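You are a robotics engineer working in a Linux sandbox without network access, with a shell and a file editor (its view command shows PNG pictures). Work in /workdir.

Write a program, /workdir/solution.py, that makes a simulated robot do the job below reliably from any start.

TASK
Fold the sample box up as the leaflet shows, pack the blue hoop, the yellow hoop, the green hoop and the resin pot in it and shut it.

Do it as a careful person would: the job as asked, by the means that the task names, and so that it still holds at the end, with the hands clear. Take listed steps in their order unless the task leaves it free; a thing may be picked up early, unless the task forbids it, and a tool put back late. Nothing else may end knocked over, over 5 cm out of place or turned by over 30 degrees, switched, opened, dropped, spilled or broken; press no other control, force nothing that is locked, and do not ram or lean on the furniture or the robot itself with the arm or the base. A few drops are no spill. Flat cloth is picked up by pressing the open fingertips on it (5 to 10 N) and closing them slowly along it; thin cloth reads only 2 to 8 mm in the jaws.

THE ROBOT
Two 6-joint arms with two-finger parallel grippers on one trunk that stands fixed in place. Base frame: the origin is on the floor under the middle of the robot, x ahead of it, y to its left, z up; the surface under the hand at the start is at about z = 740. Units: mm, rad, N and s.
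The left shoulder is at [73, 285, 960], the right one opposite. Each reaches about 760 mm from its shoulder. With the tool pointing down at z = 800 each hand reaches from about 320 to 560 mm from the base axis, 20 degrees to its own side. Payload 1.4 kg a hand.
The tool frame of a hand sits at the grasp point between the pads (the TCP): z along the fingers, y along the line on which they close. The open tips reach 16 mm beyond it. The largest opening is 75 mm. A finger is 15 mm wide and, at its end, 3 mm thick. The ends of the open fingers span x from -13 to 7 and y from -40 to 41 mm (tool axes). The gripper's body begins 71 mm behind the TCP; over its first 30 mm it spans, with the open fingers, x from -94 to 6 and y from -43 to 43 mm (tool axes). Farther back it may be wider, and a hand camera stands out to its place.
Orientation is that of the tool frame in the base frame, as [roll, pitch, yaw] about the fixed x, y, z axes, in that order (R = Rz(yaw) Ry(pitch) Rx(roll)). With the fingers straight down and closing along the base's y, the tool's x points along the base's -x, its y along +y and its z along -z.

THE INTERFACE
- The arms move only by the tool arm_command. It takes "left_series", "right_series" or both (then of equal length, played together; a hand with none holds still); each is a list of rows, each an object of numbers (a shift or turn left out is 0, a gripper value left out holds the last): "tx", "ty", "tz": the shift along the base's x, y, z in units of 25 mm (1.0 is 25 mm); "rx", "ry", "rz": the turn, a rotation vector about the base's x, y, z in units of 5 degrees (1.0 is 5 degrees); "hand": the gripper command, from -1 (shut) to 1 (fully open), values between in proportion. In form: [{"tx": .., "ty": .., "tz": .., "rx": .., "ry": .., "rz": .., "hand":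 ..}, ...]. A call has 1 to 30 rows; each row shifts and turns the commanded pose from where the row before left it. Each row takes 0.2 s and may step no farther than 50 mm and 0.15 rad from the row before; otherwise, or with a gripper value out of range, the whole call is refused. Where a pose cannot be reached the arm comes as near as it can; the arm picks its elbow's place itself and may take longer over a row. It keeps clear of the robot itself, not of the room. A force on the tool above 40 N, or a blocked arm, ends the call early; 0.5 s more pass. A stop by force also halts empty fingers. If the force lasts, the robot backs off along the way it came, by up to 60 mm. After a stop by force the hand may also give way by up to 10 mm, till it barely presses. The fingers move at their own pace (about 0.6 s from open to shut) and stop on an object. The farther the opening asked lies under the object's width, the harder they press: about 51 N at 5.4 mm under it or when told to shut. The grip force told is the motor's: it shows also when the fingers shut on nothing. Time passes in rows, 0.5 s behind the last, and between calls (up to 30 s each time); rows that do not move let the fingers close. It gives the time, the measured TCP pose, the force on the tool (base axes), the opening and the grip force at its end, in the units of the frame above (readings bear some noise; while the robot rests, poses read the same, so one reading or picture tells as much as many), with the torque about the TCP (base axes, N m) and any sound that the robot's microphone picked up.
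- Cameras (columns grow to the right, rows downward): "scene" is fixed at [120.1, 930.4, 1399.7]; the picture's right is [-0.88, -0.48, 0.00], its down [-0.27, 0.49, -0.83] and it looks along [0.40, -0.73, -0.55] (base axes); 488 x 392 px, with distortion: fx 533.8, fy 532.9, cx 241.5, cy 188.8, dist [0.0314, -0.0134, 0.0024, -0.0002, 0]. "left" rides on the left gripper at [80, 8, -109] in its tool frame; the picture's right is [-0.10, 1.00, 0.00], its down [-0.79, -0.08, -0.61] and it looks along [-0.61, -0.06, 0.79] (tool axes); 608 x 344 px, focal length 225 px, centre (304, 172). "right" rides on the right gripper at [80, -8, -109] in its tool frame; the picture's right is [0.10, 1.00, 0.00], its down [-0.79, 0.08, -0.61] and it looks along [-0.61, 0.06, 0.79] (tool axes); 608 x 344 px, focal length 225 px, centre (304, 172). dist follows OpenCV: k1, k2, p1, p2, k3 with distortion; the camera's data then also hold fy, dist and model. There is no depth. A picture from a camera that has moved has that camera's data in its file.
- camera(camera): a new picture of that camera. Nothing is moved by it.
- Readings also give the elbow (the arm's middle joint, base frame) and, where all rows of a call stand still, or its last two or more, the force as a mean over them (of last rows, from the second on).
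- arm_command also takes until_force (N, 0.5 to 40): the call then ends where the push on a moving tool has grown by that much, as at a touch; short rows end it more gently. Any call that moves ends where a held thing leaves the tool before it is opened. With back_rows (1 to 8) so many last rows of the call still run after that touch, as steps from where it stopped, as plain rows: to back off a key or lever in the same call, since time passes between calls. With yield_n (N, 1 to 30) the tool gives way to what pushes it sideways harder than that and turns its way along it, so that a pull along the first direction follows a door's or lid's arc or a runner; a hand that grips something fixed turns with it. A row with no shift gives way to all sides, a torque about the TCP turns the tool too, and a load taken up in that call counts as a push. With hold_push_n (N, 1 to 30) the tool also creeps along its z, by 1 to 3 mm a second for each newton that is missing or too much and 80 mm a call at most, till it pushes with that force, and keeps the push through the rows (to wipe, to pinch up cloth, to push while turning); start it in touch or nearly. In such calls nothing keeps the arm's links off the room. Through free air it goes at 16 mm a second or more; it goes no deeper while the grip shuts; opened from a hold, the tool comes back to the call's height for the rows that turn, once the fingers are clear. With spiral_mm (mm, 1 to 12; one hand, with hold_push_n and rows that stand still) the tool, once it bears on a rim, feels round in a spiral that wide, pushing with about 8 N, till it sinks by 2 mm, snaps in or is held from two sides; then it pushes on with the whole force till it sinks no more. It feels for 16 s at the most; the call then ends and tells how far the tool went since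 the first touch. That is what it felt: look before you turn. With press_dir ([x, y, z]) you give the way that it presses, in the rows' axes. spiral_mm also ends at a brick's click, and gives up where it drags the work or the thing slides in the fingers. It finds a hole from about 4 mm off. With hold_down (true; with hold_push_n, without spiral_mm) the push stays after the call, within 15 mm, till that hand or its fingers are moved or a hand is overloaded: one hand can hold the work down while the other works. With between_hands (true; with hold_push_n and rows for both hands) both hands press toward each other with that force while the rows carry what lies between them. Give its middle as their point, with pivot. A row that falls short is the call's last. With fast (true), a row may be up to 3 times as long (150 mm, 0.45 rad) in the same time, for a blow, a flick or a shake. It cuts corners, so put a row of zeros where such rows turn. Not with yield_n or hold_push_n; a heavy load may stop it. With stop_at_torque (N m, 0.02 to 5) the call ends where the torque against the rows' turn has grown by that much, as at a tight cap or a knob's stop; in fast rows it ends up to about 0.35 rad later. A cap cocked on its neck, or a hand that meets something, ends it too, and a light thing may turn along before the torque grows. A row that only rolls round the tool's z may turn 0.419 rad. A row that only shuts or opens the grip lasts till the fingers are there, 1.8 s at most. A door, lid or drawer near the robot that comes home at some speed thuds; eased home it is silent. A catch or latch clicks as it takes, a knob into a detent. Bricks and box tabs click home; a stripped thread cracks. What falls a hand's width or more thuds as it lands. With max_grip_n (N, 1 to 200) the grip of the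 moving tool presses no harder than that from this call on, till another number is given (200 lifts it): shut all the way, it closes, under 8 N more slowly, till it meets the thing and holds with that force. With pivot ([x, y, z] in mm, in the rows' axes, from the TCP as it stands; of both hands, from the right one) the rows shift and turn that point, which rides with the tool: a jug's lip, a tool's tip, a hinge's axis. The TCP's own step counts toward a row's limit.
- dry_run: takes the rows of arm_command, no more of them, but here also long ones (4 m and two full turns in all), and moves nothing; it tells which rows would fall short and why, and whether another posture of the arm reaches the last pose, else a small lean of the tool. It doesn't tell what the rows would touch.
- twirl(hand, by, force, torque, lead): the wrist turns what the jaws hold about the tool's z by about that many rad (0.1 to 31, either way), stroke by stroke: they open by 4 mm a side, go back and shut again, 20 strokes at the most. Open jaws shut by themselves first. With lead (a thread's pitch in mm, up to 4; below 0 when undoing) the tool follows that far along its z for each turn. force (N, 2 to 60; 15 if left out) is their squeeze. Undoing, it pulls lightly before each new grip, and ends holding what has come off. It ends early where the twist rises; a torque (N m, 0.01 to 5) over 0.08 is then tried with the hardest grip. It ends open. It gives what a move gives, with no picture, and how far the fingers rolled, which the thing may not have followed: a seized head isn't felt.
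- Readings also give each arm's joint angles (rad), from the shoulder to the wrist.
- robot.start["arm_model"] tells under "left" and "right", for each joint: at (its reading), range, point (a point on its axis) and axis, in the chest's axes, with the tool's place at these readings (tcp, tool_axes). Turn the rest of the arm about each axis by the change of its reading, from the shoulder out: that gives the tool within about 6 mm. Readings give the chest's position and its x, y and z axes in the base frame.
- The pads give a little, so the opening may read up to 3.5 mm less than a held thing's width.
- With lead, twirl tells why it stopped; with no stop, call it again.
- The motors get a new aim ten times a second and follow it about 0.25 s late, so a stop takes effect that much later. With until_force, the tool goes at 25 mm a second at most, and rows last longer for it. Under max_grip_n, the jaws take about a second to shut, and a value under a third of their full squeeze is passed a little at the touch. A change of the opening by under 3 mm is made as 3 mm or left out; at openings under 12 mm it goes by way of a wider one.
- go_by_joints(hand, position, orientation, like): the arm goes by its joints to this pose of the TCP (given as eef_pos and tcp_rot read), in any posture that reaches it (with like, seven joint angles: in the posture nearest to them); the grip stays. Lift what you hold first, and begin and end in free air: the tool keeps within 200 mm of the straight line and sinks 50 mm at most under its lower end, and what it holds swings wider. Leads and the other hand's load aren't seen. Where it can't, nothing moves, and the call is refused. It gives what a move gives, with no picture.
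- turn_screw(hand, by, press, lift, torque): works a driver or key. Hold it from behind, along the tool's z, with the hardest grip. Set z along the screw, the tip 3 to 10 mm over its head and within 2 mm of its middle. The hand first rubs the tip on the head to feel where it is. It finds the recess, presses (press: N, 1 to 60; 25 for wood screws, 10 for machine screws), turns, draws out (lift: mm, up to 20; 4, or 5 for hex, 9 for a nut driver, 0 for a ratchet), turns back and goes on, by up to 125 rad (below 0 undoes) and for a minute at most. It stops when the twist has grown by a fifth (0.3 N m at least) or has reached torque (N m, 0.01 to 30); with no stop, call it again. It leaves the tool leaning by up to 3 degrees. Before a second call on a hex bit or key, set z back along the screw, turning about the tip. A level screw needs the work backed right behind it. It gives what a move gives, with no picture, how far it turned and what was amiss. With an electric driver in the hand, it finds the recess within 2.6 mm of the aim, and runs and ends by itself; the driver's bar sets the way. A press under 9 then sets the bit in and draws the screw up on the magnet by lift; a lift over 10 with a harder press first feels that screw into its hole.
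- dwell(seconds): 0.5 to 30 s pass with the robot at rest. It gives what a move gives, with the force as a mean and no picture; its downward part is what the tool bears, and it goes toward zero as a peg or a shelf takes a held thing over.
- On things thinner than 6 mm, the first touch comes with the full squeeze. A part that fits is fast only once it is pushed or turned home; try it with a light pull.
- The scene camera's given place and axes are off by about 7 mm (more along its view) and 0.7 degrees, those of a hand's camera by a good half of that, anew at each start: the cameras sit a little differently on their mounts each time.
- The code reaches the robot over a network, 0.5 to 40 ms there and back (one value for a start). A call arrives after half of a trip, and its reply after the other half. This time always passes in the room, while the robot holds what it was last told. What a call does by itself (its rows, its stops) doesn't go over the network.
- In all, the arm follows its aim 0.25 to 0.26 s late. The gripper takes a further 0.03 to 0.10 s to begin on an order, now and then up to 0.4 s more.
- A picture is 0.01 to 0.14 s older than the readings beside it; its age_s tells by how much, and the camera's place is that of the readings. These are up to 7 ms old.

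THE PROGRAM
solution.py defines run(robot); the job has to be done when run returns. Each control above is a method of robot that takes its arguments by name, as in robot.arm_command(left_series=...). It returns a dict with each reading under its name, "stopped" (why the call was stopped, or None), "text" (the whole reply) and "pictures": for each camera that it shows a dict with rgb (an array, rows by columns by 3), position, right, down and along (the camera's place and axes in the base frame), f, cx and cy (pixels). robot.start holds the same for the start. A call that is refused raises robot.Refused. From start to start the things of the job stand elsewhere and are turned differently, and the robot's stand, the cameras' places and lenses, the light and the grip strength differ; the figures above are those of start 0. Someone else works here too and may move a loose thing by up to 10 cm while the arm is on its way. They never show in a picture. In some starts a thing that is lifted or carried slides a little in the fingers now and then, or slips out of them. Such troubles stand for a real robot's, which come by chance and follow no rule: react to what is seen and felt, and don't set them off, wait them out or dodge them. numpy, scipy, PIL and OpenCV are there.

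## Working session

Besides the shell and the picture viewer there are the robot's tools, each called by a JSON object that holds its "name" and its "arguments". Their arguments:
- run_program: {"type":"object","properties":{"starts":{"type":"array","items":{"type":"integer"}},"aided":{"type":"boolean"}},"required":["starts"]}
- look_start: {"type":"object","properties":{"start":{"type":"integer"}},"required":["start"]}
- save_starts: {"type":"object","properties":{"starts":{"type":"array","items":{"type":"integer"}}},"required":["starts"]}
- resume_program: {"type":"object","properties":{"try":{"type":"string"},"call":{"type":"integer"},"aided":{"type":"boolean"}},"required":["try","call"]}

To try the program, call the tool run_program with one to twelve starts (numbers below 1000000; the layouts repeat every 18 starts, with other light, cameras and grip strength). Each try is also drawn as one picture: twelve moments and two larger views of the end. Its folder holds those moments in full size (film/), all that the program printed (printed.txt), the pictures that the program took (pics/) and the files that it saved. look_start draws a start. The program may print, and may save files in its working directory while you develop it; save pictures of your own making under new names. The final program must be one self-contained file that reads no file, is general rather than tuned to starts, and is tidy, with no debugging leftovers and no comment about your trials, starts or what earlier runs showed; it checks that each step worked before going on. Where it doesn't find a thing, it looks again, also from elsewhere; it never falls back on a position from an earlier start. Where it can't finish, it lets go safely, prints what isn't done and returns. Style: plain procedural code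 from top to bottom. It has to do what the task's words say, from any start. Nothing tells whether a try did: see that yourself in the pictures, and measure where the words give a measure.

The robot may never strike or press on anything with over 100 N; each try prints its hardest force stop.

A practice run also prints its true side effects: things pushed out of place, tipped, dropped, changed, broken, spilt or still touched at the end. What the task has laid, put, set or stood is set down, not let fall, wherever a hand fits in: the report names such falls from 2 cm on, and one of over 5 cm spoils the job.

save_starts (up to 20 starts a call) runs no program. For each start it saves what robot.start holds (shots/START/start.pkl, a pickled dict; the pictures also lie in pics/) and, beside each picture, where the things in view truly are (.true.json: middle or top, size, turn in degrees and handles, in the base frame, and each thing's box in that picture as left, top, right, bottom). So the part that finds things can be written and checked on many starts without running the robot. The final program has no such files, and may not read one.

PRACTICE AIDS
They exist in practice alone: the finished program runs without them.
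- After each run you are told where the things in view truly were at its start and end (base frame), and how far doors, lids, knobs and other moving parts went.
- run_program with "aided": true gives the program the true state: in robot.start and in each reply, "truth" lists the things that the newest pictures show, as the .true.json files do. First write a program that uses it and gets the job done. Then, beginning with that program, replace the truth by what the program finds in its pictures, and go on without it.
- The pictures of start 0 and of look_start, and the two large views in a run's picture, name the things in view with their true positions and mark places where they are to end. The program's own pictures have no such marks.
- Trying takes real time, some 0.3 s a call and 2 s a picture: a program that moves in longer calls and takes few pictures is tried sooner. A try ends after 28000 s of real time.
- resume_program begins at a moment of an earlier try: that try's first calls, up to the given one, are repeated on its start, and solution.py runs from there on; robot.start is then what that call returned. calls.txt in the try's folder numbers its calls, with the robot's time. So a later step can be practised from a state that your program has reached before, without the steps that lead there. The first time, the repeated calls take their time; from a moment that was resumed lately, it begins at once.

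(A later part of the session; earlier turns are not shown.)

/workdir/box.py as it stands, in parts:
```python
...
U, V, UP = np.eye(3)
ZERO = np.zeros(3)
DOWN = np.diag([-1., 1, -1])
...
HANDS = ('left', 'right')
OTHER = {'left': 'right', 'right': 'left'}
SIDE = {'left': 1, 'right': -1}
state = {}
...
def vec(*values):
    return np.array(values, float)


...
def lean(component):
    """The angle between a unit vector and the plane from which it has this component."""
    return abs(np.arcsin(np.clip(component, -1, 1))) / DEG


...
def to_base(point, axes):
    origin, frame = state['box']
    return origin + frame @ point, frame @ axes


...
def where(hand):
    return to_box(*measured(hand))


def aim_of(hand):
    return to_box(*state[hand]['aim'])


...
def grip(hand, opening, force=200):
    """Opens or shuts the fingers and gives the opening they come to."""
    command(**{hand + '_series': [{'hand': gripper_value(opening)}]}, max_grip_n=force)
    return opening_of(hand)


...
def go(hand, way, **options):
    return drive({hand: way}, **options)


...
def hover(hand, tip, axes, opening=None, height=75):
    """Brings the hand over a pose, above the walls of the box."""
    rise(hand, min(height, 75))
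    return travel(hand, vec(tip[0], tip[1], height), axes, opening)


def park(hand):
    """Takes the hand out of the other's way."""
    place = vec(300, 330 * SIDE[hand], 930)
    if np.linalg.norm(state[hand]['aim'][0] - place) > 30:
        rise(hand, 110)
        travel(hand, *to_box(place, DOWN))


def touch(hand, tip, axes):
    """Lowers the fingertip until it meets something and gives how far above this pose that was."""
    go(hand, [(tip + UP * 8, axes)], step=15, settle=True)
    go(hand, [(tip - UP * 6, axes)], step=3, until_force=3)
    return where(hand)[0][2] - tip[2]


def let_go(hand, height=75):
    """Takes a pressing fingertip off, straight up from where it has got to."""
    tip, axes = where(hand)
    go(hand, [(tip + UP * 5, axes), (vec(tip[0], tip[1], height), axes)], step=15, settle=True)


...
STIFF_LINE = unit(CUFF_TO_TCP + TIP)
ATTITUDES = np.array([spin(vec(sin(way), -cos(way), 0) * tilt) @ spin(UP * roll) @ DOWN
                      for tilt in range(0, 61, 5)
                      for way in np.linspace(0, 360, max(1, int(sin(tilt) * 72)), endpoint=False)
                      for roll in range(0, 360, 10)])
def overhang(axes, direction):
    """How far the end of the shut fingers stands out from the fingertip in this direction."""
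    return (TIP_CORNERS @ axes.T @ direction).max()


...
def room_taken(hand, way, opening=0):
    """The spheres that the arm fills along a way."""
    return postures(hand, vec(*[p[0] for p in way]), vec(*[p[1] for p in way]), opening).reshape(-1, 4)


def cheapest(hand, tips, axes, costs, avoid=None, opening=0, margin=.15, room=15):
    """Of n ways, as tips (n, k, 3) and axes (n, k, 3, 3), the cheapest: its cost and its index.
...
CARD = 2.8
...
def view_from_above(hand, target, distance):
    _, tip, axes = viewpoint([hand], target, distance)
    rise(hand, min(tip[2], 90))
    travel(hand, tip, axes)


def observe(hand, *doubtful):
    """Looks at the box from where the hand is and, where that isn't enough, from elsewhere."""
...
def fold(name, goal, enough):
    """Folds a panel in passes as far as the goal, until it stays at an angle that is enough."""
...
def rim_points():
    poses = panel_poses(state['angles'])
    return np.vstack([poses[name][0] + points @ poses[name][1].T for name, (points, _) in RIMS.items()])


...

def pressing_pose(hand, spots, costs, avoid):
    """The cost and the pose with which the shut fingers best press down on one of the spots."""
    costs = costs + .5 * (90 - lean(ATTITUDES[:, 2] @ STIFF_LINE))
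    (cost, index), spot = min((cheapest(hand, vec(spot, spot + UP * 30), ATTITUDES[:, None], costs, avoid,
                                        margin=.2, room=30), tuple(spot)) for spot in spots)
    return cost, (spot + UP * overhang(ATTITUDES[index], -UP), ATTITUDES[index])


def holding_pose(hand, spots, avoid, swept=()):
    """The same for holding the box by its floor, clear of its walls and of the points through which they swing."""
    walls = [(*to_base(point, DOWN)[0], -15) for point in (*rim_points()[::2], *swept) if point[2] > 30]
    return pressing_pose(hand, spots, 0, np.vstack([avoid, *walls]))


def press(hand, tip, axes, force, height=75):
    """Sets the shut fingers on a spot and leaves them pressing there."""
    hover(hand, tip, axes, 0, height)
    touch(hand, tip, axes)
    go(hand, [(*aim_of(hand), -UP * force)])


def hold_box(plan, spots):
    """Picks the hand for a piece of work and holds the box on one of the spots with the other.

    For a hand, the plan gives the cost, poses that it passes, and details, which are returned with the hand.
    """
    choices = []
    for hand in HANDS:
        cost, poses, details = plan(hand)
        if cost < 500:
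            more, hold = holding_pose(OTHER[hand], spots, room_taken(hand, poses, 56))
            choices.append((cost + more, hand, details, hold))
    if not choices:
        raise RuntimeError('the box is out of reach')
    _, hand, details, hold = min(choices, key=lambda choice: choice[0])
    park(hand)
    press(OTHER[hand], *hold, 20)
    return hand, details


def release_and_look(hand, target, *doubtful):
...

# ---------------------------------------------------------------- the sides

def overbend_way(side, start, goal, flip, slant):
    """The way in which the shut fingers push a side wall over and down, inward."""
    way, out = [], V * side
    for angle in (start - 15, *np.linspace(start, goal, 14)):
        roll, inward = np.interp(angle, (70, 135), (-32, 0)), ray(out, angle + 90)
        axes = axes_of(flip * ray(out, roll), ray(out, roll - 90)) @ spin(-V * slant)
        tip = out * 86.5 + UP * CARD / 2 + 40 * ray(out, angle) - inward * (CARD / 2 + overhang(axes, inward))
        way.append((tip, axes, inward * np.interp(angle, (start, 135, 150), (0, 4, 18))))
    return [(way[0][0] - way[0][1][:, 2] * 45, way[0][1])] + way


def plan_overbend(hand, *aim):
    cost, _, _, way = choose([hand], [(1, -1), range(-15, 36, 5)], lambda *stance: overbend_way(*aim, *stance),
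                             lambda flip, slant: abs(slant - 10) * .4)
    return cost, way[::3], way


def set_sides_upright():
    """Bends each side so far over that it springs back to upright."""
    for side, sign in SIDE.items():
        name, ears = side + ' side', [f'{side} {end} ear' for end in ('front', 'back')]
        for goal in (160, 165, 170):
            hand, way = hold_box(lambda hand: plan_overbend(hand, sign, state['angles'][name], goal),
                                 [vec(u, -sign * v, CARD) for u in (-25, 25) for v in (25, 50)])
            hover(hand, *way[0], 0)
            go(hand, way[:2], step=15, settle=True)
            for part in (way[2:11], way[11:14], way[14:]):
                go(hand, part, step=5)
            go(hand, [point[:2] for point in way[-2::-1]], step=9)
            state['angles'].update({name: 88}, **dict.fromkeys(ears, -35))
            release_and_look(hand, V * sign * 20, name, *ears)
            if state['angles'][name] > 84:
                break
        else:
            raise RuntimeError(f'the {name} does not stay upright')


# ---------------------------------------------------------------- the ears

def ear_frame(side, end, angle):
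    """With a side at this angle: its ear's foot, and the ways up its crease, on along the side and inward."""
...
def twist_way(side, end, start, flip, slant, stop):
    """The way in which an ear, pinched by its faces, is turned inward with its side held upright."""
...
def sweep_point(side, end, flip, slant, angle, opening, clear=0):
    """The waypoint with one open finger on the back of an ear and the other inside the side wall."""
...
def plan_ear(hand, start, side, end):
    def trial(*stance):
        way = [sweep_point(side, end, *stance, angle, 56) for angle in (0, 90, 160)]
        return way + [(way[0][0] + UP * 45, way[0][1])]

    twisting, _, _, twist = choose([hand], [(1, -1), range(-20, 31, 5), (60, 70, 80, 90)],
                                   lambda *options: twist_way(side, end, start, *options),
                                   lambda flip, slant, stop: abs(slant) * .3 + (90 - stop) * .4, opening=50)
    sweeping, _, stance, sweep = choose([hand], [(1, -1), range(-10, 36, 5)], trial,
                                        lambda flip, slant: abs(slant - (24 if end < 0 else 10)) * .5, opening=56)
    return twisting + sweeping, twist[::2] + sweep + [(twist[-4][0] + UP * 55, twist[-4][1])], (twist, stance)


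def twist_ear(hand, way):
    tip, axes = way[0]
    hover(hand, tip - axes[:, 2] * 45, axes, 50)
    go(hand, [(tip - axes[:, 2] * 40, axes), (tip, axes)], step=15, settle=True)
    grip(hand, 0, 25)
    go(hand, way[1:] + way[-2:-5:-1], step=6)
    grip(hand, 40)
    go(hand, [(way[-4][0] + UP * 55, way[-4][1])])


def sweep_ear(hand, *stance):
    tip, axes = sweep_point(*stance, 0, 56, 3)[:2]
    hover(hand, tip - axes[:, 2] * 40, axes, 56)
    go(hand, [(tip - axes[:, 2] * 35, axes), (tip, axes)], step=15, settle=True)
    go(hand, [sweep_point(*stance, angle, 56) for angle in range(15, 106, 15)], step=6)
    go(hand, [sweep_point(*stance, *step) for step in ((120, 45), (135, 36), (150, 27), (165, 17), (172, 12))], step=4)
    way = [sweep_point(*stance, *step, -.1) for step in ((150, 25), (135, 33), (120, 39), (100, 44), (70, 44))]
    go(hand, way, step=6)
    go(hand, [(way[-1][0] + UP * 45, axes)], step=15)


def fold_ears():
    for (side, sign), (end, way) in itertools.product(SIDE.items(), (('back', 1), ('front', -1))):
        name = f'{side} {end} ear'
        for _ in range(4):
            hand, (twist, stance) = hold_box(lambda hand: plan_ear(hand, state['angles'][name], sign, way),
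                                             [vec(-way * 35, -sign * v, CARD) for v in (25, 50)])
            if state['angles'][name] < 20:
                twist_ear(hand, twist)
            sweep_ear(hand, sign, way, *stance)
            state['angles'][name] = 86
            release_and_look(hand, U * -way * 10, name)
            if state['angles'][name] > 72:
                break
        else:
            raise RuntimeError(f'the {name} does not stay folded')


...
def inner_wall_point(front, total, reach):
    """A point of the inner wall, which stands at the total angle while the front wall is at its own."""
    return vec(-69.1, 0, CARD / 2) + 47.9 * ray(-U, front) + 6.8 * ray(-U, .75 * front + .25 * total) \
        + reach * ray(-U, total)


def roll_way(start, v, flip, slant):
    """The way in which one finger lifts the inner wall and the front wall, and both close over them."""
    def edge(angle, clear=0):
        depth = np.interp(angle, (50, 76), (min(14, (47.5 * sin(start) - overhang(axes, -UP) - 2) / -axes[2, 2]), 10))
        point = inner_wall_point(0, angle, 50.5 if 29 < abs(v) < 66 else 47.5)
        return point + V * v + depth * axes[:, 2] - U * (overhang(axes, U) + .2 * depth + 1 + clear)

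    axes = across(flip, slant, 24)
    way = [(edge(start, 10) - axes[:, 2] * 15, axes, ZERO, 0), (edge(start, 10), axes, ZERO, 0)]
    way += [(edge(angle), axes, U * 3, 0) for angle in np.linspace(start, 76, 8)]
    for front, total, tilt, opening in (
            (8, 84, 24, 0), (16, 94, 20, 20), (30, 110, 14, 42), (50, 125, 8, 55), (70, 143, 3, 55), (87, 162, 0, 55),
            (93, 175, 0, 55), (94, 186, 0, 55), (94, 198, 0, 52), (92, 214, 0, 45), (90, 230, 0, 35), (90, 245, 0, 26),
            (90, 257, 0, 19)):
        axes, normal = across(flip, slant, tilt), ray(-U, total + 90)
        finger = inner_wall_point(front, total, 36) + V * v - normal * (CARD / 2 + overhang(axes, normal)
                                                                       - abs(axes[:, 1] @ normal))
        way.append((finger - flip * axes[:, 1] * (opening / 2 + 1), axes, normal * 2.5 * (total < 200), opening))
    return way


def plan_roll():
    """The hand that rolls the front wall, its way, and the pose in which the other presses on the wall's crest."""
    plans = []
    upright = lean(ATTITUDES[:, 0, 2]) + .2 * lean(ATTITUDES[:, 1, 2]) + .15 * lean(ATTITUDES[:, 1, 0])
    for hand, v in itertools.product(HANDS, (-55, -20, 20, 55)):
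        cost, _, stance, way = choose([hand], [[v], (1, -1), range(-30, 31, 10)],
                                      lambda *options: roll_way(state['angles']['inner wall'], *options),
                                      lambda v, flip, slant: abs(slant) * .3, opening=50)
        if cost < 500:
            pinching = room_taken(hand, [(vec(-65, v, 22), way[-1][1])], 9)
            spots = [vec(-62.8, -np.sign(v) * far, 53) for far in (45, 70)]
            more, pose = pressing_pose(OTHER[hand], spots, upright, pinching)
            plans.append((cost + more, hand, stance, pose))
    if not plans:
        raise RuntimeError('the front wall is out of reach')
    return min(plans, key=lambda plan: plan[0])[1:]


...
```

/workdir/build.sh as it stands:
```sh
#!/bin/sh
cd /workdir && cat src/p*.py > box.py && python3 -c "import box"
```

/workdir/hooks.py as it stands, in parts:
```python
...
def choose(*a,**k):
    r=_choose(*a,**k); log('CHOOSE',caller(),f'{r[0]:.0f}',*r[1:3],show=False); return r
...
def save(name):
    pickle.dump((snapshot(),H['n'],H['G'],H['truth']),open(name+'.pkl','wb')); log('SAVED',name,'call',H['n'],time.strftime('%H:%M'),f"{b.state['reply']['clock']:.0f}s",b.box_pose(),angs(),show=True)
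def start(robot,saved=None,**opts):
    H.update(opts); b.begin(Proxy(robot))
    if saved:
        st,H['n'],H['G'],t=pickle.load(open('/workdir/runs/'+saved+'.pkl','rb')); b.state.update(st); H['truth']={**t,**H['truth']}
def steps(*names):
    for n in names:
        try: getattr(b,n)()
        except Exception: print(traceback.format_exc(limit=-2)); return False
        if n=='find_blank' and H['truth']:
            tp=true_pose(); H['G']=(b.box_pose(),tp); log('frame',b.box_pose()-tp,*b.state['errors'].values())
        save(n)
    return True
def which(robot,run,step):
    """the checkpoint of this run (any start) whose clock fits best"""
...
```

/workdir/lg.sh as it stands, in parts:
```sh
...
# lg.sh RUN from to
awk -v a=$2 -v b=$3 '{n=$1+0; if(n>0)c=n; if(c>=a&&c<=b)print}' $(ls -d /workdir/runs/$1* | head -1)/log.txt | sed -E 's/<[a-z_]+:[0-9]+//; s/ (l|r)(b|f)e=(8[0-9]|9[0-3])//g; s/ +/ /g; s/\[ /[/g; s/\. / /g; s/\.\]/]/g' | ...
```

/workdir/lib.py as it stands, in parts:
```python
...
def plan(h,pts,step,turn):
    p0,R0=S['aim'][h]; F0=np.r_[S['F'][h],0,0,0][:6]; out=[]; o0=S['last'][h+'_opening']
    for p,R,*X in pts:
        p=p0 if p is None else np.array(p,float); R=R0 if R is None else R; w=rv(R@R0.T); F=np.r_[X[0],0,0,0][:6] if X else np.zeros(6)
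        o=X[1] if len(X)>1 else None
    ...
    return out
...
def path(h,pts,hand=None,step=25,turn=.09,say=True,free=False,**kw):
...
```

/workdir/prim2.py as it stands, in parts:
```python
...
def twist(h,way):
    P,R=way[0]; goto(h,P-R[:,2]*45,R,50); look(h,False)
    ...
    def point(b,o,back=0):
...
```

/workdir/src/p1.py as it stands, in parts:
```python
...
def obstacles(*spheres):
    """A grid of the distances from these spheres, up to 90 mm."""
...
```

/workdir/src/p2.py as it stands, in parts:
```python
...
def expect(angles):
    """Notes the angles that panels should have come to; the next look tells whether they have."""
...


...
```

```bash
cd /workdir && python3 - <<'E'
s=open('src/p4.py').read()
def rep(a,b):
    global s
    assert s.count(a)==1,(s.count(a),a)
    s=s.replace(a,b)
a=s.index('def pressing_pose('); b=s.index('# ---------------------------------------------------------------- the sides')
s=s[:a]+'''def pressing_pose(hand, spots, costs, avoid):
    """The cost and the pose with which the shut fingers best press down on one of the spots."""
    costs = costs + .5 * (90 - lean(ATTITUDES[:, 2] @ STIFF_LINE))
    some = np.argsort(costs)[:5000:2]
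    tips, axes = np.repeat(spots, len(some), 0), np.tile(ATTITUDES[some], (len(spots), 1, 1))
    cost, index = cheapest(hand, tips[:, None] + vec(ZERO, UP * 30), axes[:, None], np.tile(costs[some], len(spots)),
                           avoid, margin=.2, room=30)
    return cost, (tips[index] + UP * overhang(axes[index], -UP), axes[index])


def holding_pose(hand, spots, avoid, swept=()):
    """The same for holding the box down, clear of its walls and of the points through which they swing."""
    walls = [(*to_base(point, DOWN)[0], -15) for point in (*rim_points()[::2], *swept) if point[2] > 30]
    return pressing_pose(hand, spots, 0, obstacles(avoid, *walls))


def press(hand, tip, axes, force, height=75):
    """Sets the shut fingers on a spot and leaves them pressing there."""
    hover(hand, tip, axes, 0, height)
    touch(hand, tip, axes)
    go(hand, [(*aim_of(hand), -UP * force)])


def hold_box(plan, spots):
    """Picks the hand for a piece of work, brings it over its first pose and holds the box with the other.

    For a hand, the plan gives the cost, poses that it passes, and details, which are returned with the hand.
    """
    choices = []
    for hand in HANDS:
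        cost, poses, details = plan(hand)
        poses = [(poses[0][0] * (1, 1, 0) + UP * 75, poses[0][1]), *poses]
        if cost < 500:
            more, hold = holding_pose(OTHER[hand], spots, room_taken(hand, poses, 56))
            choices.append((cost + more, hand, poses[0], details, hold))
    cost, hand, first, details, hold = min(choices, key=lambda choice: choice[0], default=[np.inf] * 5)
    if cost > 500:
        raise RuntimeError('the box is out of reach')
    park(OTHER[hand])
    hover(hand, *first, 50)
    press(OTHER[hand], *hold, 18)
    return hand, details


def release_and_look(hand, target):
    let_go(OTHER[hand])
    view_from_above(hand, target, 290)
    observe(hand)


'''+s[b:]
rep("tip = out * 86.5 + UP * CARD / 2 + 40 * ray","tip = out * 86.5 + UP * CARD / 2 + 38 * ray")
rep("(0, 4, 18)","(0, 3, 18)")
a=s.index('def set_sides_upright('); b=s.index('# ---------------------------------------------------------------- the ears')
s=s[:a]+'''def set_sides_upright():
    """Bends each side so far over that it springs back to upright."""
    for side, sign in SIDE.items():
        name, ears, goals = side + ' side', [f'{side} {end} ear' for end in ('front', 'back')], [162, 166, 170]
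        while state['angles'][name] < 82:
            if not goals:
                raise RuntimeError(f'the {name} does not stay upright')
            fold(name, 132, 55)
            aim = sign, state['angles'][name], goals.pop(0)
            hand, way = hold_box(lambda hand: plan_overbend(hand, *aim),
                                 [vec(u, -sign * v, CARD) for u in (-93, -35, 0, 35, 93) for v in (20, 50)])
            expect({name: 86, **dict.fromkeys(ears, -35)})
            go(hand, way[:2], step=15, settle=True, opening=0)
            for part in (way[2:11], way[11:14], way[14:]):
                go(hand, part, step=5)
            if where(hand)[0][2] < way[-1][0][2] - 9:
                let_go(hand)
            else:
                go(hand, [point[:2] for point in way[-2::-1]], step=9)
            release_and_look(hand, V * sign * 40)


'''+s[b:]
rep('''    twisting, _, _, twist = choose([hand], [(1, -1), range(-20, 31, 5), (60, 70, 80, 90)],
                                   lambda *options: twist_way(side, end, start, *options),
                                   lambda flip, slant, stop: abs(slant) * .3 + (90 - stop) * .4, opening=50)
''','''    twisting, _, _, twist = choose([hand], [(start, start + 13), (1, -1), range(-20, 31, 5), (45, 60, 75, 90)],
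                                   lambda *options: twist_way(side, end, *options),
                                   lambda first, flip, slant, stop: abs(slant) * .3 + (first - stop + 130) * .4,
                                   opening=56)
''')
rep('''    return twisting + sweeping, twist[::2] + sweep + [(twist[-4][0] + UP * 55, twist[-4][1])], (twist, stance)
''','''    if start > 8:
        return sweeping, sweep, (None, stance)
    return twisting + sweeping, twist[::2] + sweep + [(twist[-4][0] + UP * 55, twist[-4][1])], (twist, stance)
''')
rep('''    hover(hand, tip - axes[:, 2] * 45, axes, 50)
    go(hand, [(tip - axes[:, 2] * 40, axes), (tip, axes)], step=15, settle=True)
    grip(hand, 0, 25)''','''    go(hand, [(tip - axes[:, 2] * 42, axes), (tip, axes)], step=15, settle=True, opening=56)
    grip(hand, 0, 25)''')
a=s.index('def fold_ears(')
s=s[:a]+'''def fold_ears():
    for (side, sign), (end, way) in itertools.product(SIDE.items(), (('back', 1), ('front', -1))):
        name, tries = f'{side} {end} ear', 0
        while state['angles'][name] < 72:
            tries += 1
            if tries > 4:
                raise RuntimeError(f'the {name} does not stay folded')
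            spots = [vec(-way * u, -sign * v, CARD) for u in (0, 35, 93) for v in (-15, 20, 50)]
            hand, (twist, stance) = hold_box(lambda hand: plan_ear(hand, state['angles'][name], sign, way), spots)
            expect({name: 86})
            if twist:
                twist_ear(hand, twist)
            sweep_ear(hand, sign, way, *stance)
            release_and_look(hand, vec(way * 50, sign * 30, 0))
'''
open('src/p4.py','w').write(s)

s=open('src/p5.py').read()
rep('''            (8, 84, 24, 0), (16, 94, 20, 20), (30, 110, 14, 42), (50, 125, 8, 55), (70, 143, 3, 55), (87, 162, 0, 55),
            (93, 175, 0, 55), (94, 186, 0, 55),''','''            (8, 84, 24, 0), (16, 92, 20, 20), (32, 104, 14, 42), (54, 116, 8, 55), (75, 130, 3, 55), (94, 146, 0, 55),
            (96, 168, 0, 55), (95, 186, 0, 55),''')
rep("pinching = room_taken(hand, [(vec(-65, v, 22), way[-1][1])], 9)","pinching = obstacles(room_taken(hand, [(vec(-65, v, 22), way[-1][1])], 9))")
open('src/p5.py','w').write(s)
E
./build.sh; cat > solution.py <<'E'
import sys; sys.path.insert(0,'/workdir')
from hooks import *
from box import *
def run(robot):
    start(robot,saved=which(robot,'068','lift_inner_wall'),cheat=True)
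    hand, stance, crest = state['roll'] = plan_roll()
    helper, way = OTHER[hand], roll_way(state['angles']['inner wall'], *stance)
    spots = [vec(u, -np.sign(stance[0]) * v, CARD) for u in (20, 40) for v in (20, 45)]
    swept = [inner_wall_point(90, total, 52) + V * v for total in range(120, 211, 15) for v in range(-84, 85, 12)]
    _, pose = holding_pose(helper, spots, room_taken(hand, way[1::3], 50), swept)
    hover(hand, *way[0][:2], 0)
    press(helper, *pose, 20)
    go(hand, way[:1], settle=True)
    go(hand, way[1:2], settle=True)
    go(hand, way[2:10], step=5)
    for p in way[10:]: go(hand, [p], step=5)
    grip(hand, 0, 10)
    save('rolled')
    grip(hand, 0, 40)
    grip(hand, 0, 10)
    let_go(helper)
    save('squeezed')
E
sed -i 's/s\/ (l|r)(b|f)e=(8\[0-9\]|9\[0-3\])\/\/g/s\/ (l|r)be=(8[0-9]|9[0-3])\/\/g/' lg.sh; cat lg.sh
```

```text
#!/bin/bash
# lg.sh RUN from to
awk -v a=$2 -v b=$3 '{n=$1+0; if(n>0)c=n; if(c>=a&&c<=b)print}' $(ls -d /workdir/runs/$1* | head -1)/log.txt | sed -E 's/<[a-z_]+:[0-9]+//; s/ (l|r)be=(8[0-9]|9[0-3])//g; s/ +/ /g; s/\[ /[/g; s/\. / /g; s/\.\]/]/g' | cut -c1-${4:-200}
```

{"name": "resume_program", "arguments": {"try": "068_start0", "call": 291, "aided": true}}

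```text
start 0: the program ran to its end; ended at 615 s after 25 calls; force stops 0; side effects: sample box front is still touched; sample box inner is still touched; sample box left side is still touched; picture: runs/074_start0/film.png
truly, at the start (base frame, mm): sample box middle [375.0, 17.0, 741.0], turned -80.0 degrees; blue hoop middle [428.0, -212.0, 758.0], turned 169.0 degrees; sample box inside top [377.0, 17.0, 743.0], turned -80.0 degrees; yellow hoop middle [350.0, -197.0, 758.0], turned 169.0 degrees; green hoop middle [413.0, -295.0, 758.0], turned 169.0 degrees; resin pot middle [334.0, -280.0, 759.0], turned 169.0 degrees; sample box front wall middle [283.0, 1.0, 741.0], turned to -0.0 degrees (shut 90.0, open 0.0); sample box wall top middle [256.0, -3.0, 741.0], turned to -0.0 degrees (shut 90.0, open 0.0); sample box inner wall middle [230.0, -8.0, 741.0], turned to -0.0 degrees (shut 90.0, open 0.0); sample box left front ear middle [263.0, 110.0, 741.0], turned to -0.0 degrees (shut 90.0, open 0.0); sample box right front ear middle [300.0, -108.0, 741.0], turned to -0.0 degrees (shut 90.0, open 0.0); sample board middle [381.0, -246.0, 744.0], turned 169.0 degrees; sample box left side middle [357.0, 126.0, 741.0], turned to 0.0 degrees (shut 90.0, open 0.0); sample box right side middle [394.0, -92.0, 741.0], turned to 0.0 degrees (shut 90.0, open 0.0); sample box back wall middle [467.0, 33.0, 741.0], turned to -0.0 degrees (shut 90.0, open 0.0); sample box left back ear middle [448.0, 141.0, 741.0], turned to 0.0 degrees (shut 90.0, open 0.0)
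truly, at the end (base frame, mm): sample box middle [402.0, 68.0, 741.0], turned -109.0 degrees; blue hoop middle [428.0, -216.0, 758.0], turned 171.0 degrees; sample box inside top [403.0, 68.0, 743.0], turned -109.0 degrees; yellow hoop middle [349.0, -202.0, 758.0], turned 171.0 degrees; green hoop middle [414.0, -298.0, 758.0], turned 171.0 degrees; resin pot middle [335.0, -285.0, 759.0], turned 171.0 degrees; sample box left front ear middle [359.0, 146.0, 768.0], turned to 90.0 degrees (shut 90.0, open 0.0); sample box wall top middle [338.0, 90.0, 793.0], turned to 17.1 degrees (shut 90.0, open 0.0); sample box inner wall middle [352.0, 85.0, 777.0], turned to 126.4 degrees (shut 90.0, open 0.0); sample box front wall middle [336.0, 91.0, 766.0], turned to 90.5 degrees (shut 90.0, open 0.0); sample box left side middle [430.0, 152.0, 766.0], turned to 86.0 degrees (shut 90.0, open 0.0); sample box right back ear middle [444.0, -11.0, 767.0], turned to 88.7 degrees (shut 90.0, open 0.0); sample box right side middle [373.0, -15.0, 766.0], turned to 86.1 degrees (shut 90.0, open 0.0); sample box back wall middle [490.0, 38.0, 742.0], turned to 0.0 degrees (shut 90.0, open 0.0); sample box left back ear middle [486.0, 104.0, 767.0], turned to 84.2 degrees (shut 90.0, open 0.0); sample box right front ear middle [320.0, 34.0, 767.0], turned to 90.1 degrees (shut 90.0, open 0.0)
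truly, parts that move: sample box front wall turns from 90 (shut) to 0 (open) degrees: -0 at the start, -0 to 92 on the way, 90.5 at the end; sample box wall top turns from 90 (shut) to 0 (open) degrees: -0 at the start, -0 to 18.7 on the way, 17.1 at the end; sample box inner wall turns from 90 (shut) to 0 (open) degrees: -0 at the start, -0 to 126.4 on the way, 126.4 at the end; sample box left front ear turns from 90 (shut) to 0 (open) degrees: -0 at the start, -0 to 100.4 on the way, 90 at the end; sample box right front ear turns from 90 (shut) to 0 (open) degrees: -0 at the start, -0 to 104.3 on the way, 90.1 at the end; sample box left side turns from 90 (shut) to 0 (open) degrees: 0 at the start, 0 to 86 on the way, 86 at the end; sample box right side turns from 90 (shut) to 0 (open) degrees: 0 at the start, 0 to 86.1 on the way, 86.1 at the end; sample box back wall turns from 90 (shut) to 0 (open) degrees: -0 at the start, -0 to -0 on the way, 0 at the end
resume (np.float64(7.180246471042607), '068_start0/lift_inner_wall')
SAVED rolled call 313 02:54 610s [414.3  68.6 -19.4] fw=90 iw=123 lbe=84 lfe=90 ls=86 rbe=89 rfe=90 rs=86 wt=18
SAVED squeezed call 316 02:54 615s [414.3  68.6 -19.4] fw=90 iw=126 lbe=84 lfe=90 ls=86 rbe=89 rfe=90 rs=86 wt=17
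```

```bash
cd /workdir; ./lg.sh 074 297 330 220 | grep -v "travel\|rise\|CHOOSE" | head -30
```

```text
297 588s run:13 L 2 [-184.3 55.3 28 ] e [-5.9 -4.7 -1.1] F [0 0 -1] o0.0 g38 r [-2 -1 28] | iw=29 lfe=88 ls=81 rfe=90 rs=83 
298 589s run:14 L 1 [-178.6 50.2 15.1] e [2.2 3.2 -1.4] F [0 -0 1] o0.0 g37 r [-1 -2 28] | iw=29 lfe=88 ls=81 rfe=90 rs=83 
299 593s run:15 L 16 [-137.3 51.6 44 ] e [0.6 1.9 0.2] F [-5 1 -0] o0.0 g37 r [-0 -2 27] | fw=9 iw=61 lfe=88 ls=81 rfe=90 rs=83 wt=10 
300 594s run:16 L 2 [-130.1 55 46.3] e [-2.3 0.4 -0.9] F [-5 -1 2] o0.0 g38 r [-1 -2 29] | fw=10 iw=66 lfe=88 ls=81 rfe=90 rs=83 wt=12 
301 595s run:16 L 2 [-132.7 55 50.8] e [1.2 0.4 1.5] F [-3 0 -1] o19.8 g0 r [-1 -1 30] | fw=22 iw=68 lfe=88 ls=81 rfe=90 rs=83 wt=11 
302 596s run:16 L 3 [-129.6 55 62.3] e [4.1 1 2.7] F [-4 -2 0] o42.2 g0 r [-2 -2 28] | fw=42 iw=61 lfe=88 ls=81 rfe=90 rs=83 wt=9 
303 598s run:16 L 5 [-114.9 55 76.3] e [4.8 2.6 0.6] F [-3 -1 2] o54.8 g0 r [-1 -1 29] | fw=59 iw=58 lfe=88 ls=81 rfe=90 rs=83 wt=8 
304 599s run:16 L 6 [-89.4 55 82.6] e [2.4 3.3 -0.5] F [-2 -1 1] o54.8 g0 r [-1 -2 29] | fw=75 iw=56 lfe=88 ls=81 rfe=90 rs=83 wt=8 
305 601s run:16 L 6 [-64.2 55 78.5] e [-0.9 3.5 -1.2] F [-2 1 1] o54.8 g0 r [-1 -1 28] | fw=91 iw=55 lfe=91 ls=81 rfe=91 rs=83 wt=7 
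306 602s run:16 L 4 [-55.3 55 65.8] e [-3.4 3 -1.8] F [-4 0 2] o54.6 g0 r [-0 -1 29] | fw=92 iw=70 lfe=99 ls=80 rfe=103 rs=83 wt=12 
307 604s run:16 L 3 [-54.1 55 54.4] e [-3.1 3.3 -0.9] F [-2 1 5] o54.8 g0 r [-1 -1 28] | fw=92 iw=83 lfe=100 ls=80 rfe=104 rs=82 wt=13 
308 604s run:16 L 2 [-54.1 55 47 ] e [-2.4 2.6 3.3] F [-4 6 16] o51.2 g0 r [-1 -1 28] | fw=92 iw=86 lfe=100 ls=81 rfe=104 rs=82 wt=12 
309 605s run:16 L 2 [-55.6 55 37.6] e [1.1 1.5 9.6] F [-4 12 23] o44.8 g0 r [-1 -1 29] | fw=92 iw=90 lfe=100 ls=82 rfe=103 rs=83 wt=13 
310 606s run:16 L 2 [-58.1 55 29.3] e [1 0.2 6.4] F [-0 1 3] o35.6 g0 r [-2 -2 30] | fw=91 iw=114 lfe=91 ls=84 rfe=92 rs=84 wt=12 
311 608s run:16 L 2 [-60.9 55 23.2] e [0.3 -1.3 10.5] F [-3 9 25] o26.8 g11 r [-1 -0 28] | fw=91 iw=120 lfe=91 ls=85 rfe=90 rs=84 wt=14 
312 609s run:16 L 1 [-64.3 55 19.9] e [-1.1 -2.3 12.7] F [-3 11 29] o21.8 g30 r [0 -1 29] | fw=91 iw=122 lfe=90 ls=85 rfe=90 rs=85 wt=19 
313 610s grip:206 L 1 [-64.3 55 19.9] e [-0.2 -2.2 13.1] F [-4 9 28] o21.8 g11 r [-2 -3 29] | fw=90 iw=123 lfe=90 ls=86 rfe=90 rs=86 wt=18 
SAVED rolled call 313 02:54 610s [414.3 68.6 -19.4] fw=90 iw=123 lfe=90 ls=86 rfe=90 rs=86 wt=18
314 611s grip:206 L 1 [-64.3 55 19.9] e [-0.5 -2.1 12.7] F [-4 9 28] o20.4 g32 r [-0 -2 29] | fw=91 iw=125 lfe=90 ls=86 rfe=90 rs=86 wt=18 
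315 612s grip:206 L 1 [-64.3 55 19.9] e [-1.5 -2.6 12.9] F [-4 10 29] o20.6 g11 r [-1 -2 28] | fw=90 iw=126 lfe=90 ls=86 rfe=90 rs=86 wt=18 
316 615s let_go:349 R 12 [39.7 -24.4 75 ] e [-0.1 -0.7 -1.2] F [-0 1 -2] o0.0 g39 | fw=90 iw=126 lfe=90 ls=86 rfe=90 rs=86 wt=17 
SAVED squeezed call 316 02:54 615s [414.3 68.6 -19.4] fw=90 iw=126 lfe=90 ls=86 rfe=90 rs=86 wt=17
```

```bash
cd /workdir && for r in 044 047 048 049 050; do echo "== $r"; cut -c1-210 runs/${r}*/printed.txt | sed -E 's/ +/ /g' | head -22; done
```

```text
== 044
32 8.4 [-1.3, -1.9, 8.6] [-65.5 -3.8 23.5] [] | fw=91 iw=122 lbe=86 lfe=90 ls=88 rbe=88 rfe=90 rs=88 wt=57 375 74 741 -16 0
40 8.0 [2.8, 1.7, 9.9] [-65.8 -3.9 23.7] [] | fw=91 iw=122 lbe=86 lfe=90 ls=88 rbe=88 rfe=90 rs=88 wt=57 375 74 741 -16 0
50 8.0 [2.7, 1.5, 9.9] [-65.8 -3.9 23.7] [] | fw=91 iw=122 lbe=86 lfe=90 ls=88 rbe=88 rfe=90 rs=88 wt=58 375 74 741 -16 0
SAVED hard call 307
{'name': 'sample box', 'centre': [375.0, 74.0, 741.0], 'size': [173.0, 138.0, 3.0], 'yaw': -16.0, 'tilt': 0, 'foot_top_z': [740.0, 743.0]} {'name': 'sample box inner wall', 'centre': [358.0, 13.0, 769.0], 'hand
| fw=88 iw=107 lbe=86 ls=88 rbe=88 rs=88 wt=45 375 74 741 -16 0
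| fw=52 iw=71 lbe=86 lfe=86 ls=80 rbe=88 rs=88 wt=31 375 74 741 -16 0
== 047
8.8 [-0.5, -2.3, 6.7] [-65.3 -3.7 23.7] [] front wall=90.6 wall top=58.2 inner wall=120.7 left side=87.8 right side=87.8
[-64.5 40. 54. ] l cost 29 m 0.67 gap 10 z [-24. -17.] cam 147
-1.023152419986836
SAVED ontop call 314
0.0 [-1.3, 3.4, 12.9] [-63.1 40.7 52.2] [] front wall=90.5 wall top=60.2 inner wall=119.3 left side=88.0 right side=88.0
0.0 [-1.7, 6.5, 24.6] [-62.9 42. 50.1] [] front wall=90.5 wall top=61.2 inner wall=118.3 left side=88.0 right side=88.0
0.0 [-2.3, 4.9, 27.4] [-61.2 45.9 45.2] [] front wall=90.5 wall top=61.4 inner wall=118.2 left side=88.0 right side=88.0
0.0 [-2.6, 6.3, 33.4] [-60.6 47.5 42. ] [] front wall=89.7 wall top=77.3 inner wall=103.1 left side=88.7 right side=88.7
30.4 [-2.8, -2.4, 1.1] [-65.7 -4.7 25. ] ['heard: click, click'] front wall=89.5 wall top=87.2 inner wall=93.3 left side=89.0 right side=89.0
| fw=89 iw=90 lbe=86 lfe=90 ls=89 rbe=88 rs=89 wt=89 374 75 742 -16 0
| fw=89 iw=90 lbe=86 lfe=90 ls=89 rbe=88 rs=89 wt=89 374 75 742 -16 0
== 048
[]
| bw=2 fw=86 iw=90 lbe=86 ls=88 l=2 rbe=88 rs=88 wt=47 369 60 782 -16 10
SAVED locked call 326
carry [ 0. 86.5 29.4] l cost 0 m 0.44 gap 59 z [ 0. -0.] cam 0
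pinch 2.8
| fw=52 iw=71 lbe=86 lfe=86 ls=80 rbe=87 rfe=87 rs=88 wt=38 384 -20 742 0 0
SAVED at90 call 338
sweep l cost 19 m 0.24 gap 76 z [-14. 5.] cam 1
hold [140. 55. 2.8] r cost 3 m 0.27 gap 32 z [11. 10.] cam -119
sweep r cost 52 m 0.19 gap 21 z [ 41. -15.] cam -161
hold [225. 55. 2.8] l cost 13 m 0.49 gap 30 z [-10. -17.] cam 159
lift l cost 0 m 0.42 gap 55 z [-15. 2.] cam 1
lifted 45.6 36.2 want 44.4 roll 31.9 None | lbe=86 rbe=87 rfe=87 rlw=36 rs=88 383 -21 742 0 0
lifted 35.6 35.6 want 33.3 roll 32.3 None | lbe=86 rbe=87 rfe=87 rlw=39 rs=88 383 -21 742 0 0
| lbe=86 rbe=87 rfe=87 rlw=12 rs=88 382 -22 742 1 0
366 l aim [194.2 -94.8 37.4] err [ 1.6 11.6 -1.6] F [-1.4 -2.1 -0.3] o 0.0 39.5 | lbe=86 lfe=86 ls=80 rbe=87 rlw=16 rs=88 382 -22 742 1 0
367 l aim [195. -54.7 6.1] err [-0.9 2.4 -3.3] F [ 0.5 -0.3 2.1] o 0.0 39.6 | lbe=86 lfe=86 ls=80 rbe=87 rlw=16 rs=88 382 -22 742 1 0
368 l aim [195. -54.7 6.1] err [-1. 2.9 -4.6] F [-0. -0.5 14.2] o 0.0 39.6 | lbe=86 lfe=86 ls=80 rbe=87 rlw=16 rs=88 382 -22 742 1 0
TEXT 372 right hand out of reach, approached as far as the arm can: row 2 (row 2: the arm would meet the other arm; short by 13.0 mm and 0.0 rad)
| lbe=86 rbe=87 rlw=16 rs=88 wt=38 382 -22 742 1 0
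SAVED wing1 call 377
sweep l cost 9 m 0.35 gap 16 z [-10. -17.] cam -2
== 049
9.0 [-0.7, -2.4, 6.7] [-65.3 -3.7 23.7] [] front wall=90.5 wall top=58.1 inner wall=120.4 left side=87.8 right side=87.8
l cost 2 m 0.25 gap 24 z [ 10. -17.] cam 172
0.0 [-4.4, 1.5, -0.4] [11.7 90.3 37.4] [] front wall=90.5 wall top=60.1 inner wall=119.3 left side=87.9 right side=87.9
0.0 [-5.5, 3.4, -1.4] [12. 87.6 38.3] [] front wall=90.5 wall top=60.3 inner wall=119.1 left side=88.0 right side=88.0
front wall=90.5 wall top=60.4 inner wall=119.1 left side=88.0 right side=88.0
l cost 12 m 0.21 gap 15 z [-19. -5.] cam 91
TEXT 319 left hand out of reach, approached as far as the arm can: row 22 (row 22: the arm would meet the other arm; short by 19.0 mm and 0.0 rad)
TEXT 320 left hand out of reach, approached as far as the arm can: row 1 (row 1: the arm would meet the other arm; short by 24.0 mm and 0.017 rad)
0.0 [1.5, -0.5, -0.1] [ 31.5 -104.6 78.1] [] front wall=90.5 wall top=60.4 inner wall=119.0 left side=88.0 right side=88.0
TEXT 322 left hand out of reach, approached as far as the arm can: row 1 (row 1: the arm would meet the other arm; short by 26.0 mm and 0.052 rad)
0.0 [1.3, -0.9, -0.3] [ 31.1 -104. 76.9] [] front wall=90.5 wall top=60.4 inner wall=119.0 left side=88.0 right side=88.0
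TEXT 324 left hand out of reach, approached as far as the arm can: row 4 (row 4: the arm would meet the other arm; short by 21.0 mm and 0.0 rad)
front wall=90.5 wall top=60.5 inner wall=119.0 left side=88.0 right side=88.0
TEXT 326 left hand out of reach, approached as far as the arm can: row 1 (row 1: the arm would meet the other arm; short by 21.0 mm and 0.017 rad)
TEXT 327 left hand out of reach, approached as far as the arm can: row 1 (row 1: the arm would meet the other arm; short by 12.0 mm and 0.087 rad)
TEXT 328 left hand out of reach, approached as far as the arm can: row 1 (row 1: the arm would meet the other arm; short by 4.0 mm and 0.035 rad)
-0.07750188115715417
SAVED ontop call 328
TEXT 329 left hand out of reach, approached as far as the arm can: row 1 (row 1: the arm would meet the other arm; short by 3.0 mm and 0.105 rad)
0.0 [3.6, -1.1, -0.1] [ 12.6 -97.8 55.9] [] front wall=90.5 wall top=60.5 inner wall=119.0 left side=88.0 right side=88.0
TEXT 331 left hand out of reach, approached as far as the arm can: row 1 (row 1: the arm would meet the other arm; short by 2.0 mm and 0.087 rad)
0.0 [-1.1, 0.0, -0.4] [ 13.5 -96.7 56.4] [] front wall=90.5 wall top=60.5 inner wall=119.0 left side=88.0 right side=88.0
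== 050
8.8 9.2 [] [90.5, 59.1, 119.9] tab u -62.38 z 2.24 87.9
9.0 6.0 [] [90.5, 59.5, 119.4] tab u -62.26 z 2.20 87.9
9.0 5.7 [] [90.5, 59.7, 119.3] tab u -62.34 z 2.18 87.9
9.0 5.9 [] [90.5, 59.9, 119.2] tab u -62.42 z 2.16 87.9
9.0 5.9 [] [90.5, 60.0, 119.1] tab u -62.41 z 2.15 87.9
9.0 3.9 [] [90.5, 60.1, 119.0] tab u -62.41 z 2.14 87.9
9.0 4.4 [] [90.5, 60.1, 119.0] tab u -62.41 z 2.14 87.9
11.0 5.1 [] [90.5, 54.2, 120.7] tab u -59.08 z 2.89 87.6
11.0 4.8 [] [90.4, 54.5, 120.6] tab u -59.24 z 2.86 87.7
10.4 5.2 [] [90.5, 56.2, 120.4] tab u -60.44 z 2.60 87.8
10.2 5.4 [] [90.5, 56.4, 120.3] tab u -60.52 z 2.57 87.8
11.2 3.4 [] [90.4, 55.2, 119.8] tab u -59.10 z 2.80 87.7
11.2 3.6 [] [90.4, 55.2, 119.8] tab u -59.10 z 2.80 87.7
```

```bash
cd /workdir
python3 - <<'E'
s=open('src/p4.py').read()
def rep(a,b):
    global s
    assert s.count(a)==1,(s.count(a),a)
    s=s.replace(a,b)
rep("[162, 166, 170]","[172, 176]")
rep("while state['angles'][name] < 82:","while state['angles'][name] < 87:")
rep("for part in (way[2:11], way[11:14], way[14:]):","for part in (way[2:10], way[10:12], way[12:13], way[13:14], way[14:15], way[15:]):")
rep("expect({name: 86, **dict.fromkeys(ears, -35)})","expect({name: 90, **dict.fromkeys(ears, -40)})")
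rep('''def sweep_ear(hand, *stance):
''','''def sweep_ear(hand, side, *stance):
''')
rep('''    tip, axes = sweep_point(*stance, 0, 56, 3)[:2]
''','''    stance = side, *stance
    tip, axes = sweep_point(*stance, 0, 56, 3)[:2]
''')
rep('''    go(hand, [(way[-1][0] + UP * 45, axes)], step=15)
''','''    middle = way[0][0] * (.5, 0, 1)
    go(hand, [(way[-1][0] + UP * 30, axes), (middle + V * side * 76 + UP * 30, axes), (middle + V * side * 76, axes)], step=15)
    go(hand, [(middle + V * side * v, axes) for v in (58, 72)], step=3)
    go(hand, [(middle + V * side * 72 + UP * 45, axes)], step=15)
''')
open('src/p4.py','w').write(s)
s=open('src/p5.py').read()
rep('''(54, 116, 8, 55), (75, 130, 3, 55), (94, 146, 0, 55),
            (96, 168, 0, 55), (95, 186, 0, 55), (94, 198, 0, 52), (92, 214, 0, 45),''','''(54, 116, 8, 55), (72, 130, 3, 55), (85, 146, 0, 55),
            (89, 168, 0, 55), (90, 186, 0, 55), (90, 198, 0, 52), (90, 214, 0, 45),''')
open('src/p5.py','w').write(s)
E
./build.sh; cat > solution.py <<'E'
import sys; sys.path.insert(0,'/workdir')
from hooks import *
from box import *
def run(robot):
    start(robot,saved=which(robot,'073','bring_front_within_reach'),cheat=True)
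    steps('set_sides_upright')
E
```

```text
(no output)
```

{"name": "resume_program", "arguments": {"try": "073_start3", "call": 151, "aided": true}}

```text
start 3: the program ran to its end; ended at 267 s after 12 calls; force stops 1, the hardest at 41 N; side effects: sample box front is still touched; sample box left side is still touched; picture: runs/075_start3/film.png
truly, at the start (base frame, mm): sample box middle [456.0, 174.0, 741.0], turned -77.0 degrees; blue hoop middle [422.0, -115.0, 758.0], turned -64.0 degrees; sample box inside top [458.0, 174.0, 743.0], turned -77.0 degrees; yellow hoop middle [457.0, -187.0, 758.0], turned -64.0 degrees; green hoop middle [498.0, -78.0, 758.0], turned -64.0 degrees; resin pot middle [533.0, -150.0, 759.0], turned -64.0 degrees; sample box inner wall middle [312.0, 141.0, 741.0], turned to -0.0 degrees (shut 90.0, open 0.0); sample box wall top middle [339.0, 147.0, 741.0], turned to -0.0 degrees (shut 90.0, open 0.0); sample board middle [477.0, -133.0, 744.0], turned -64.0 degrees; sample box front wall middle [365.0, 153.0, 741.0], turned to -0.0 degrees (shut 90.0, open 0.0); sample box left front ear middle [339.0, 260.0, 741.0], turned to -0.0 degrees (shut 90.0, open 0.0); sample box right front ear middle [388.0, 45.0, 741.0], turned to -0.0 degrees (shut 90.0, open 0.0); sample box left side middle [432.0, 282.0, 741.0], turned to 0.0 degrees (shut 90.0, open 0.0); sample box right side middle [481.0, 66.0, 741.0], turned to 0.0 degrees (shut 90.0, open 0.0); sample box back wall middle [547.0, 195.0, 741.0], turned to -0.0 degrees (shut 90.0, open 0.0); sample box left back ear middle [522.0, 302.0, 741.0], turned to 0.0 degrees (shut 90.0, open 0.0)
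truly, at the end (base frame, mm): sample box middle [404.0, 174.0, 741.0], turned -110.0 degrees; blue hoop middle [422.0, -115.0, 758.0], turned -64.0 degrees; sample box inside top [406.0, 174.0, 743.0], turned -110.0 degrees; yellow hoop middle [457.0, -187.0, 758.0], turned -64.0 degrees; sample box left side middle [426.0, 236.0, 753.0], turned to 150.4 degrees (shut 90.0, open 0.0); sample box right front ear middle [281.0, 115.0, 763.0], turned to 0.0 degrees (shut 90.0, open 0.0); sample box front wall middle [316.0, 206.0, 741.0], turned to -0.0 degrees (shut 90.0, open 0.0); sample box wall top middle [290.0, 216.0, 741.0], turned to 0.2 degrees (shut 90.0, open 0.0); sample box inner wall middle [265.0, 225.0, 742.0], turned to 0.0 degrees (shut 90.0, open 0.0); sample box left back ear middle [511.0, 214.0, 767.0], turned to -35.3 degrees (shut 90.0, open 0.0); sample box left front ear middle [345.0, 274.0, 768.0], turned to -34.9 degrees (shut 90.0, open 0.0); sample box right side middle [371.0, 83.0, 763.0], turned to 62.6 degrees (shut 90.0, open 0.0); sample box back wall middle [492.0, 143.0, 741.0], turned to 0.0 degrees (shut 90.0, open 0.0); sample box right back ear middle [458.0, 51.0, 763.0], turned to 0.0 degrees (shut 90.0, open 0.0); sample box left lid wing middle [611.0, 206.0, 742.0], turned to 0.0 degrees (shut 90.0, open 0.0); sample box lid middle [574.0, 113.0, 742.0], turned to 0.0 degrees (shut 90.0, open 0.0)
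truly, parts that move: sample box inner wall turns from 90 (shut) to 0 (open) degrees: -0 at the start, -0 to -0 on the way, 0 at the end; sample box wall top turns from 90 (shut) to 0 (open) degrees: -0 at the start, -0 to 0.2 on the way, 0.2 at the end; sample box front wall turns from 90 (shut) to 0 (open) degrees: -0 at the start, -0.1 to 0.1 on the way, -0 at the end; sample box left front ear turns from 90 (shut) to 0 (open) degrees: -0 at the start, -34.9 to -0 on the way, -34.9 at the end; sample box right front ear turns from 90 (shut) to 0 (open) degrees: -0 at the start, -0 to -0 on the way, 0 at the end; sample box left side turns from 90 (shut) to 0 (open) degrees: 0 at the start, 0 to 150.4 on the way, 150.4 at the end; sample box right side turns from 90 (shut) to 0 (open) degrees: 0 at the start, 0 to 123.2 on the way, 62.6 at the end; sample box back wall turns from 90 (shut) to 0 (open) degrees: -0 at the start, -0.1 to 0.1 on the way, 0 at the end
resume (np.float64(8.348548720415241), '073_start3/bring_front_within_reach')
! 163 267s set_sides_upright:1160<run:6 stopped in row 2 (left hand): the force on the tool passed its limit at 41 N (the readings
Traceback (most recent call last):
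  File "/workdir/box.py", line 281, in go
    drive({hand: way}, **options)
    ~~~~~^^^^^^^^^^^^^^^^^^^^^^^^
  File "/workdir/box.py", line 272, in drive
    raise RuntimeError(f'the arm was held up ({stop or "out of reach"})')
RuntimeError: the arm was held up (stopped in row 2 (left hand): the force on the tool passed its limit at 41 N (the readings are from after the stop); the commanded pose is now the measured one)
```

```bash
cd /workdir; ./lg.sh 075 152 330 200 | grep -v "travel\|rise\|CHOOSE\|touch" | head -50
```

```text
156 256s press:1097 R 5 [-93 -50 4.6] e [-1.1 -3.8 -6.4] F [-1 -3 25] o0.0 g43 | ls=65 rs=63 
157 257s set_sides_upright:1158 L 5 [0 113 28.8] e [-2.4 2.3 2.1] F [1 -0 -0] o0.0 g46 r [-1 -3 25] | ls=65 rs=63 
158 261s set_sides_upright:1160 L 16 [0 68.6 35.1] e [0.9 -1 -0.3] F [2 2 0] o0.0 g46 r [-2 -1 26] | ls=120 rs=63 
159 262s set_sides_upright:1160 L 4 [-0 59.7 28.6] e [0.3 -2.2 -1.1] F [0 4 5] o0.0 g46 r [-2 -2 25] | lbe=-2 lfe=-3 ls=137 rs=63 
160 264s set_sides_upright:1160 L 3 [-0 56.1 24.4] e [-1.1 -2.4 -1.8] F [-1 7 25] o0.0 g46 r [-1 -2 25] | lbe=-9 lfe=-10 ls=143 rs=63 
161 265s set_sides_upright:1160 L 2 [0 53 19.6] e [-4.6 -0.8 -1.7] F [-0 6 27] o0.0 g46 r [-1 0 25] | lbe=-18 lfe=-18 ls=146 rs=63 
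162 266s set_sides_upright:1160 L 2 [-0 50.7 14.5] e [-6 0.8 -0.9] F [-2 4 31] o0.0 g46 r [-0 -1 25] | lbe=-26 lfe=-26 ls=149 rs=63 
163 267s set_sides_upright:1160 L 2 [0 49.2 9 ] e [-0.9 4.1 10.3] F [-1 -1 17] o0.0 g46 r [-1 0 9] | lbe=-35 lfe=-35 ls=150 rs=63 stopped in row 2 (left hand): the force on the tool passed its limit a
```

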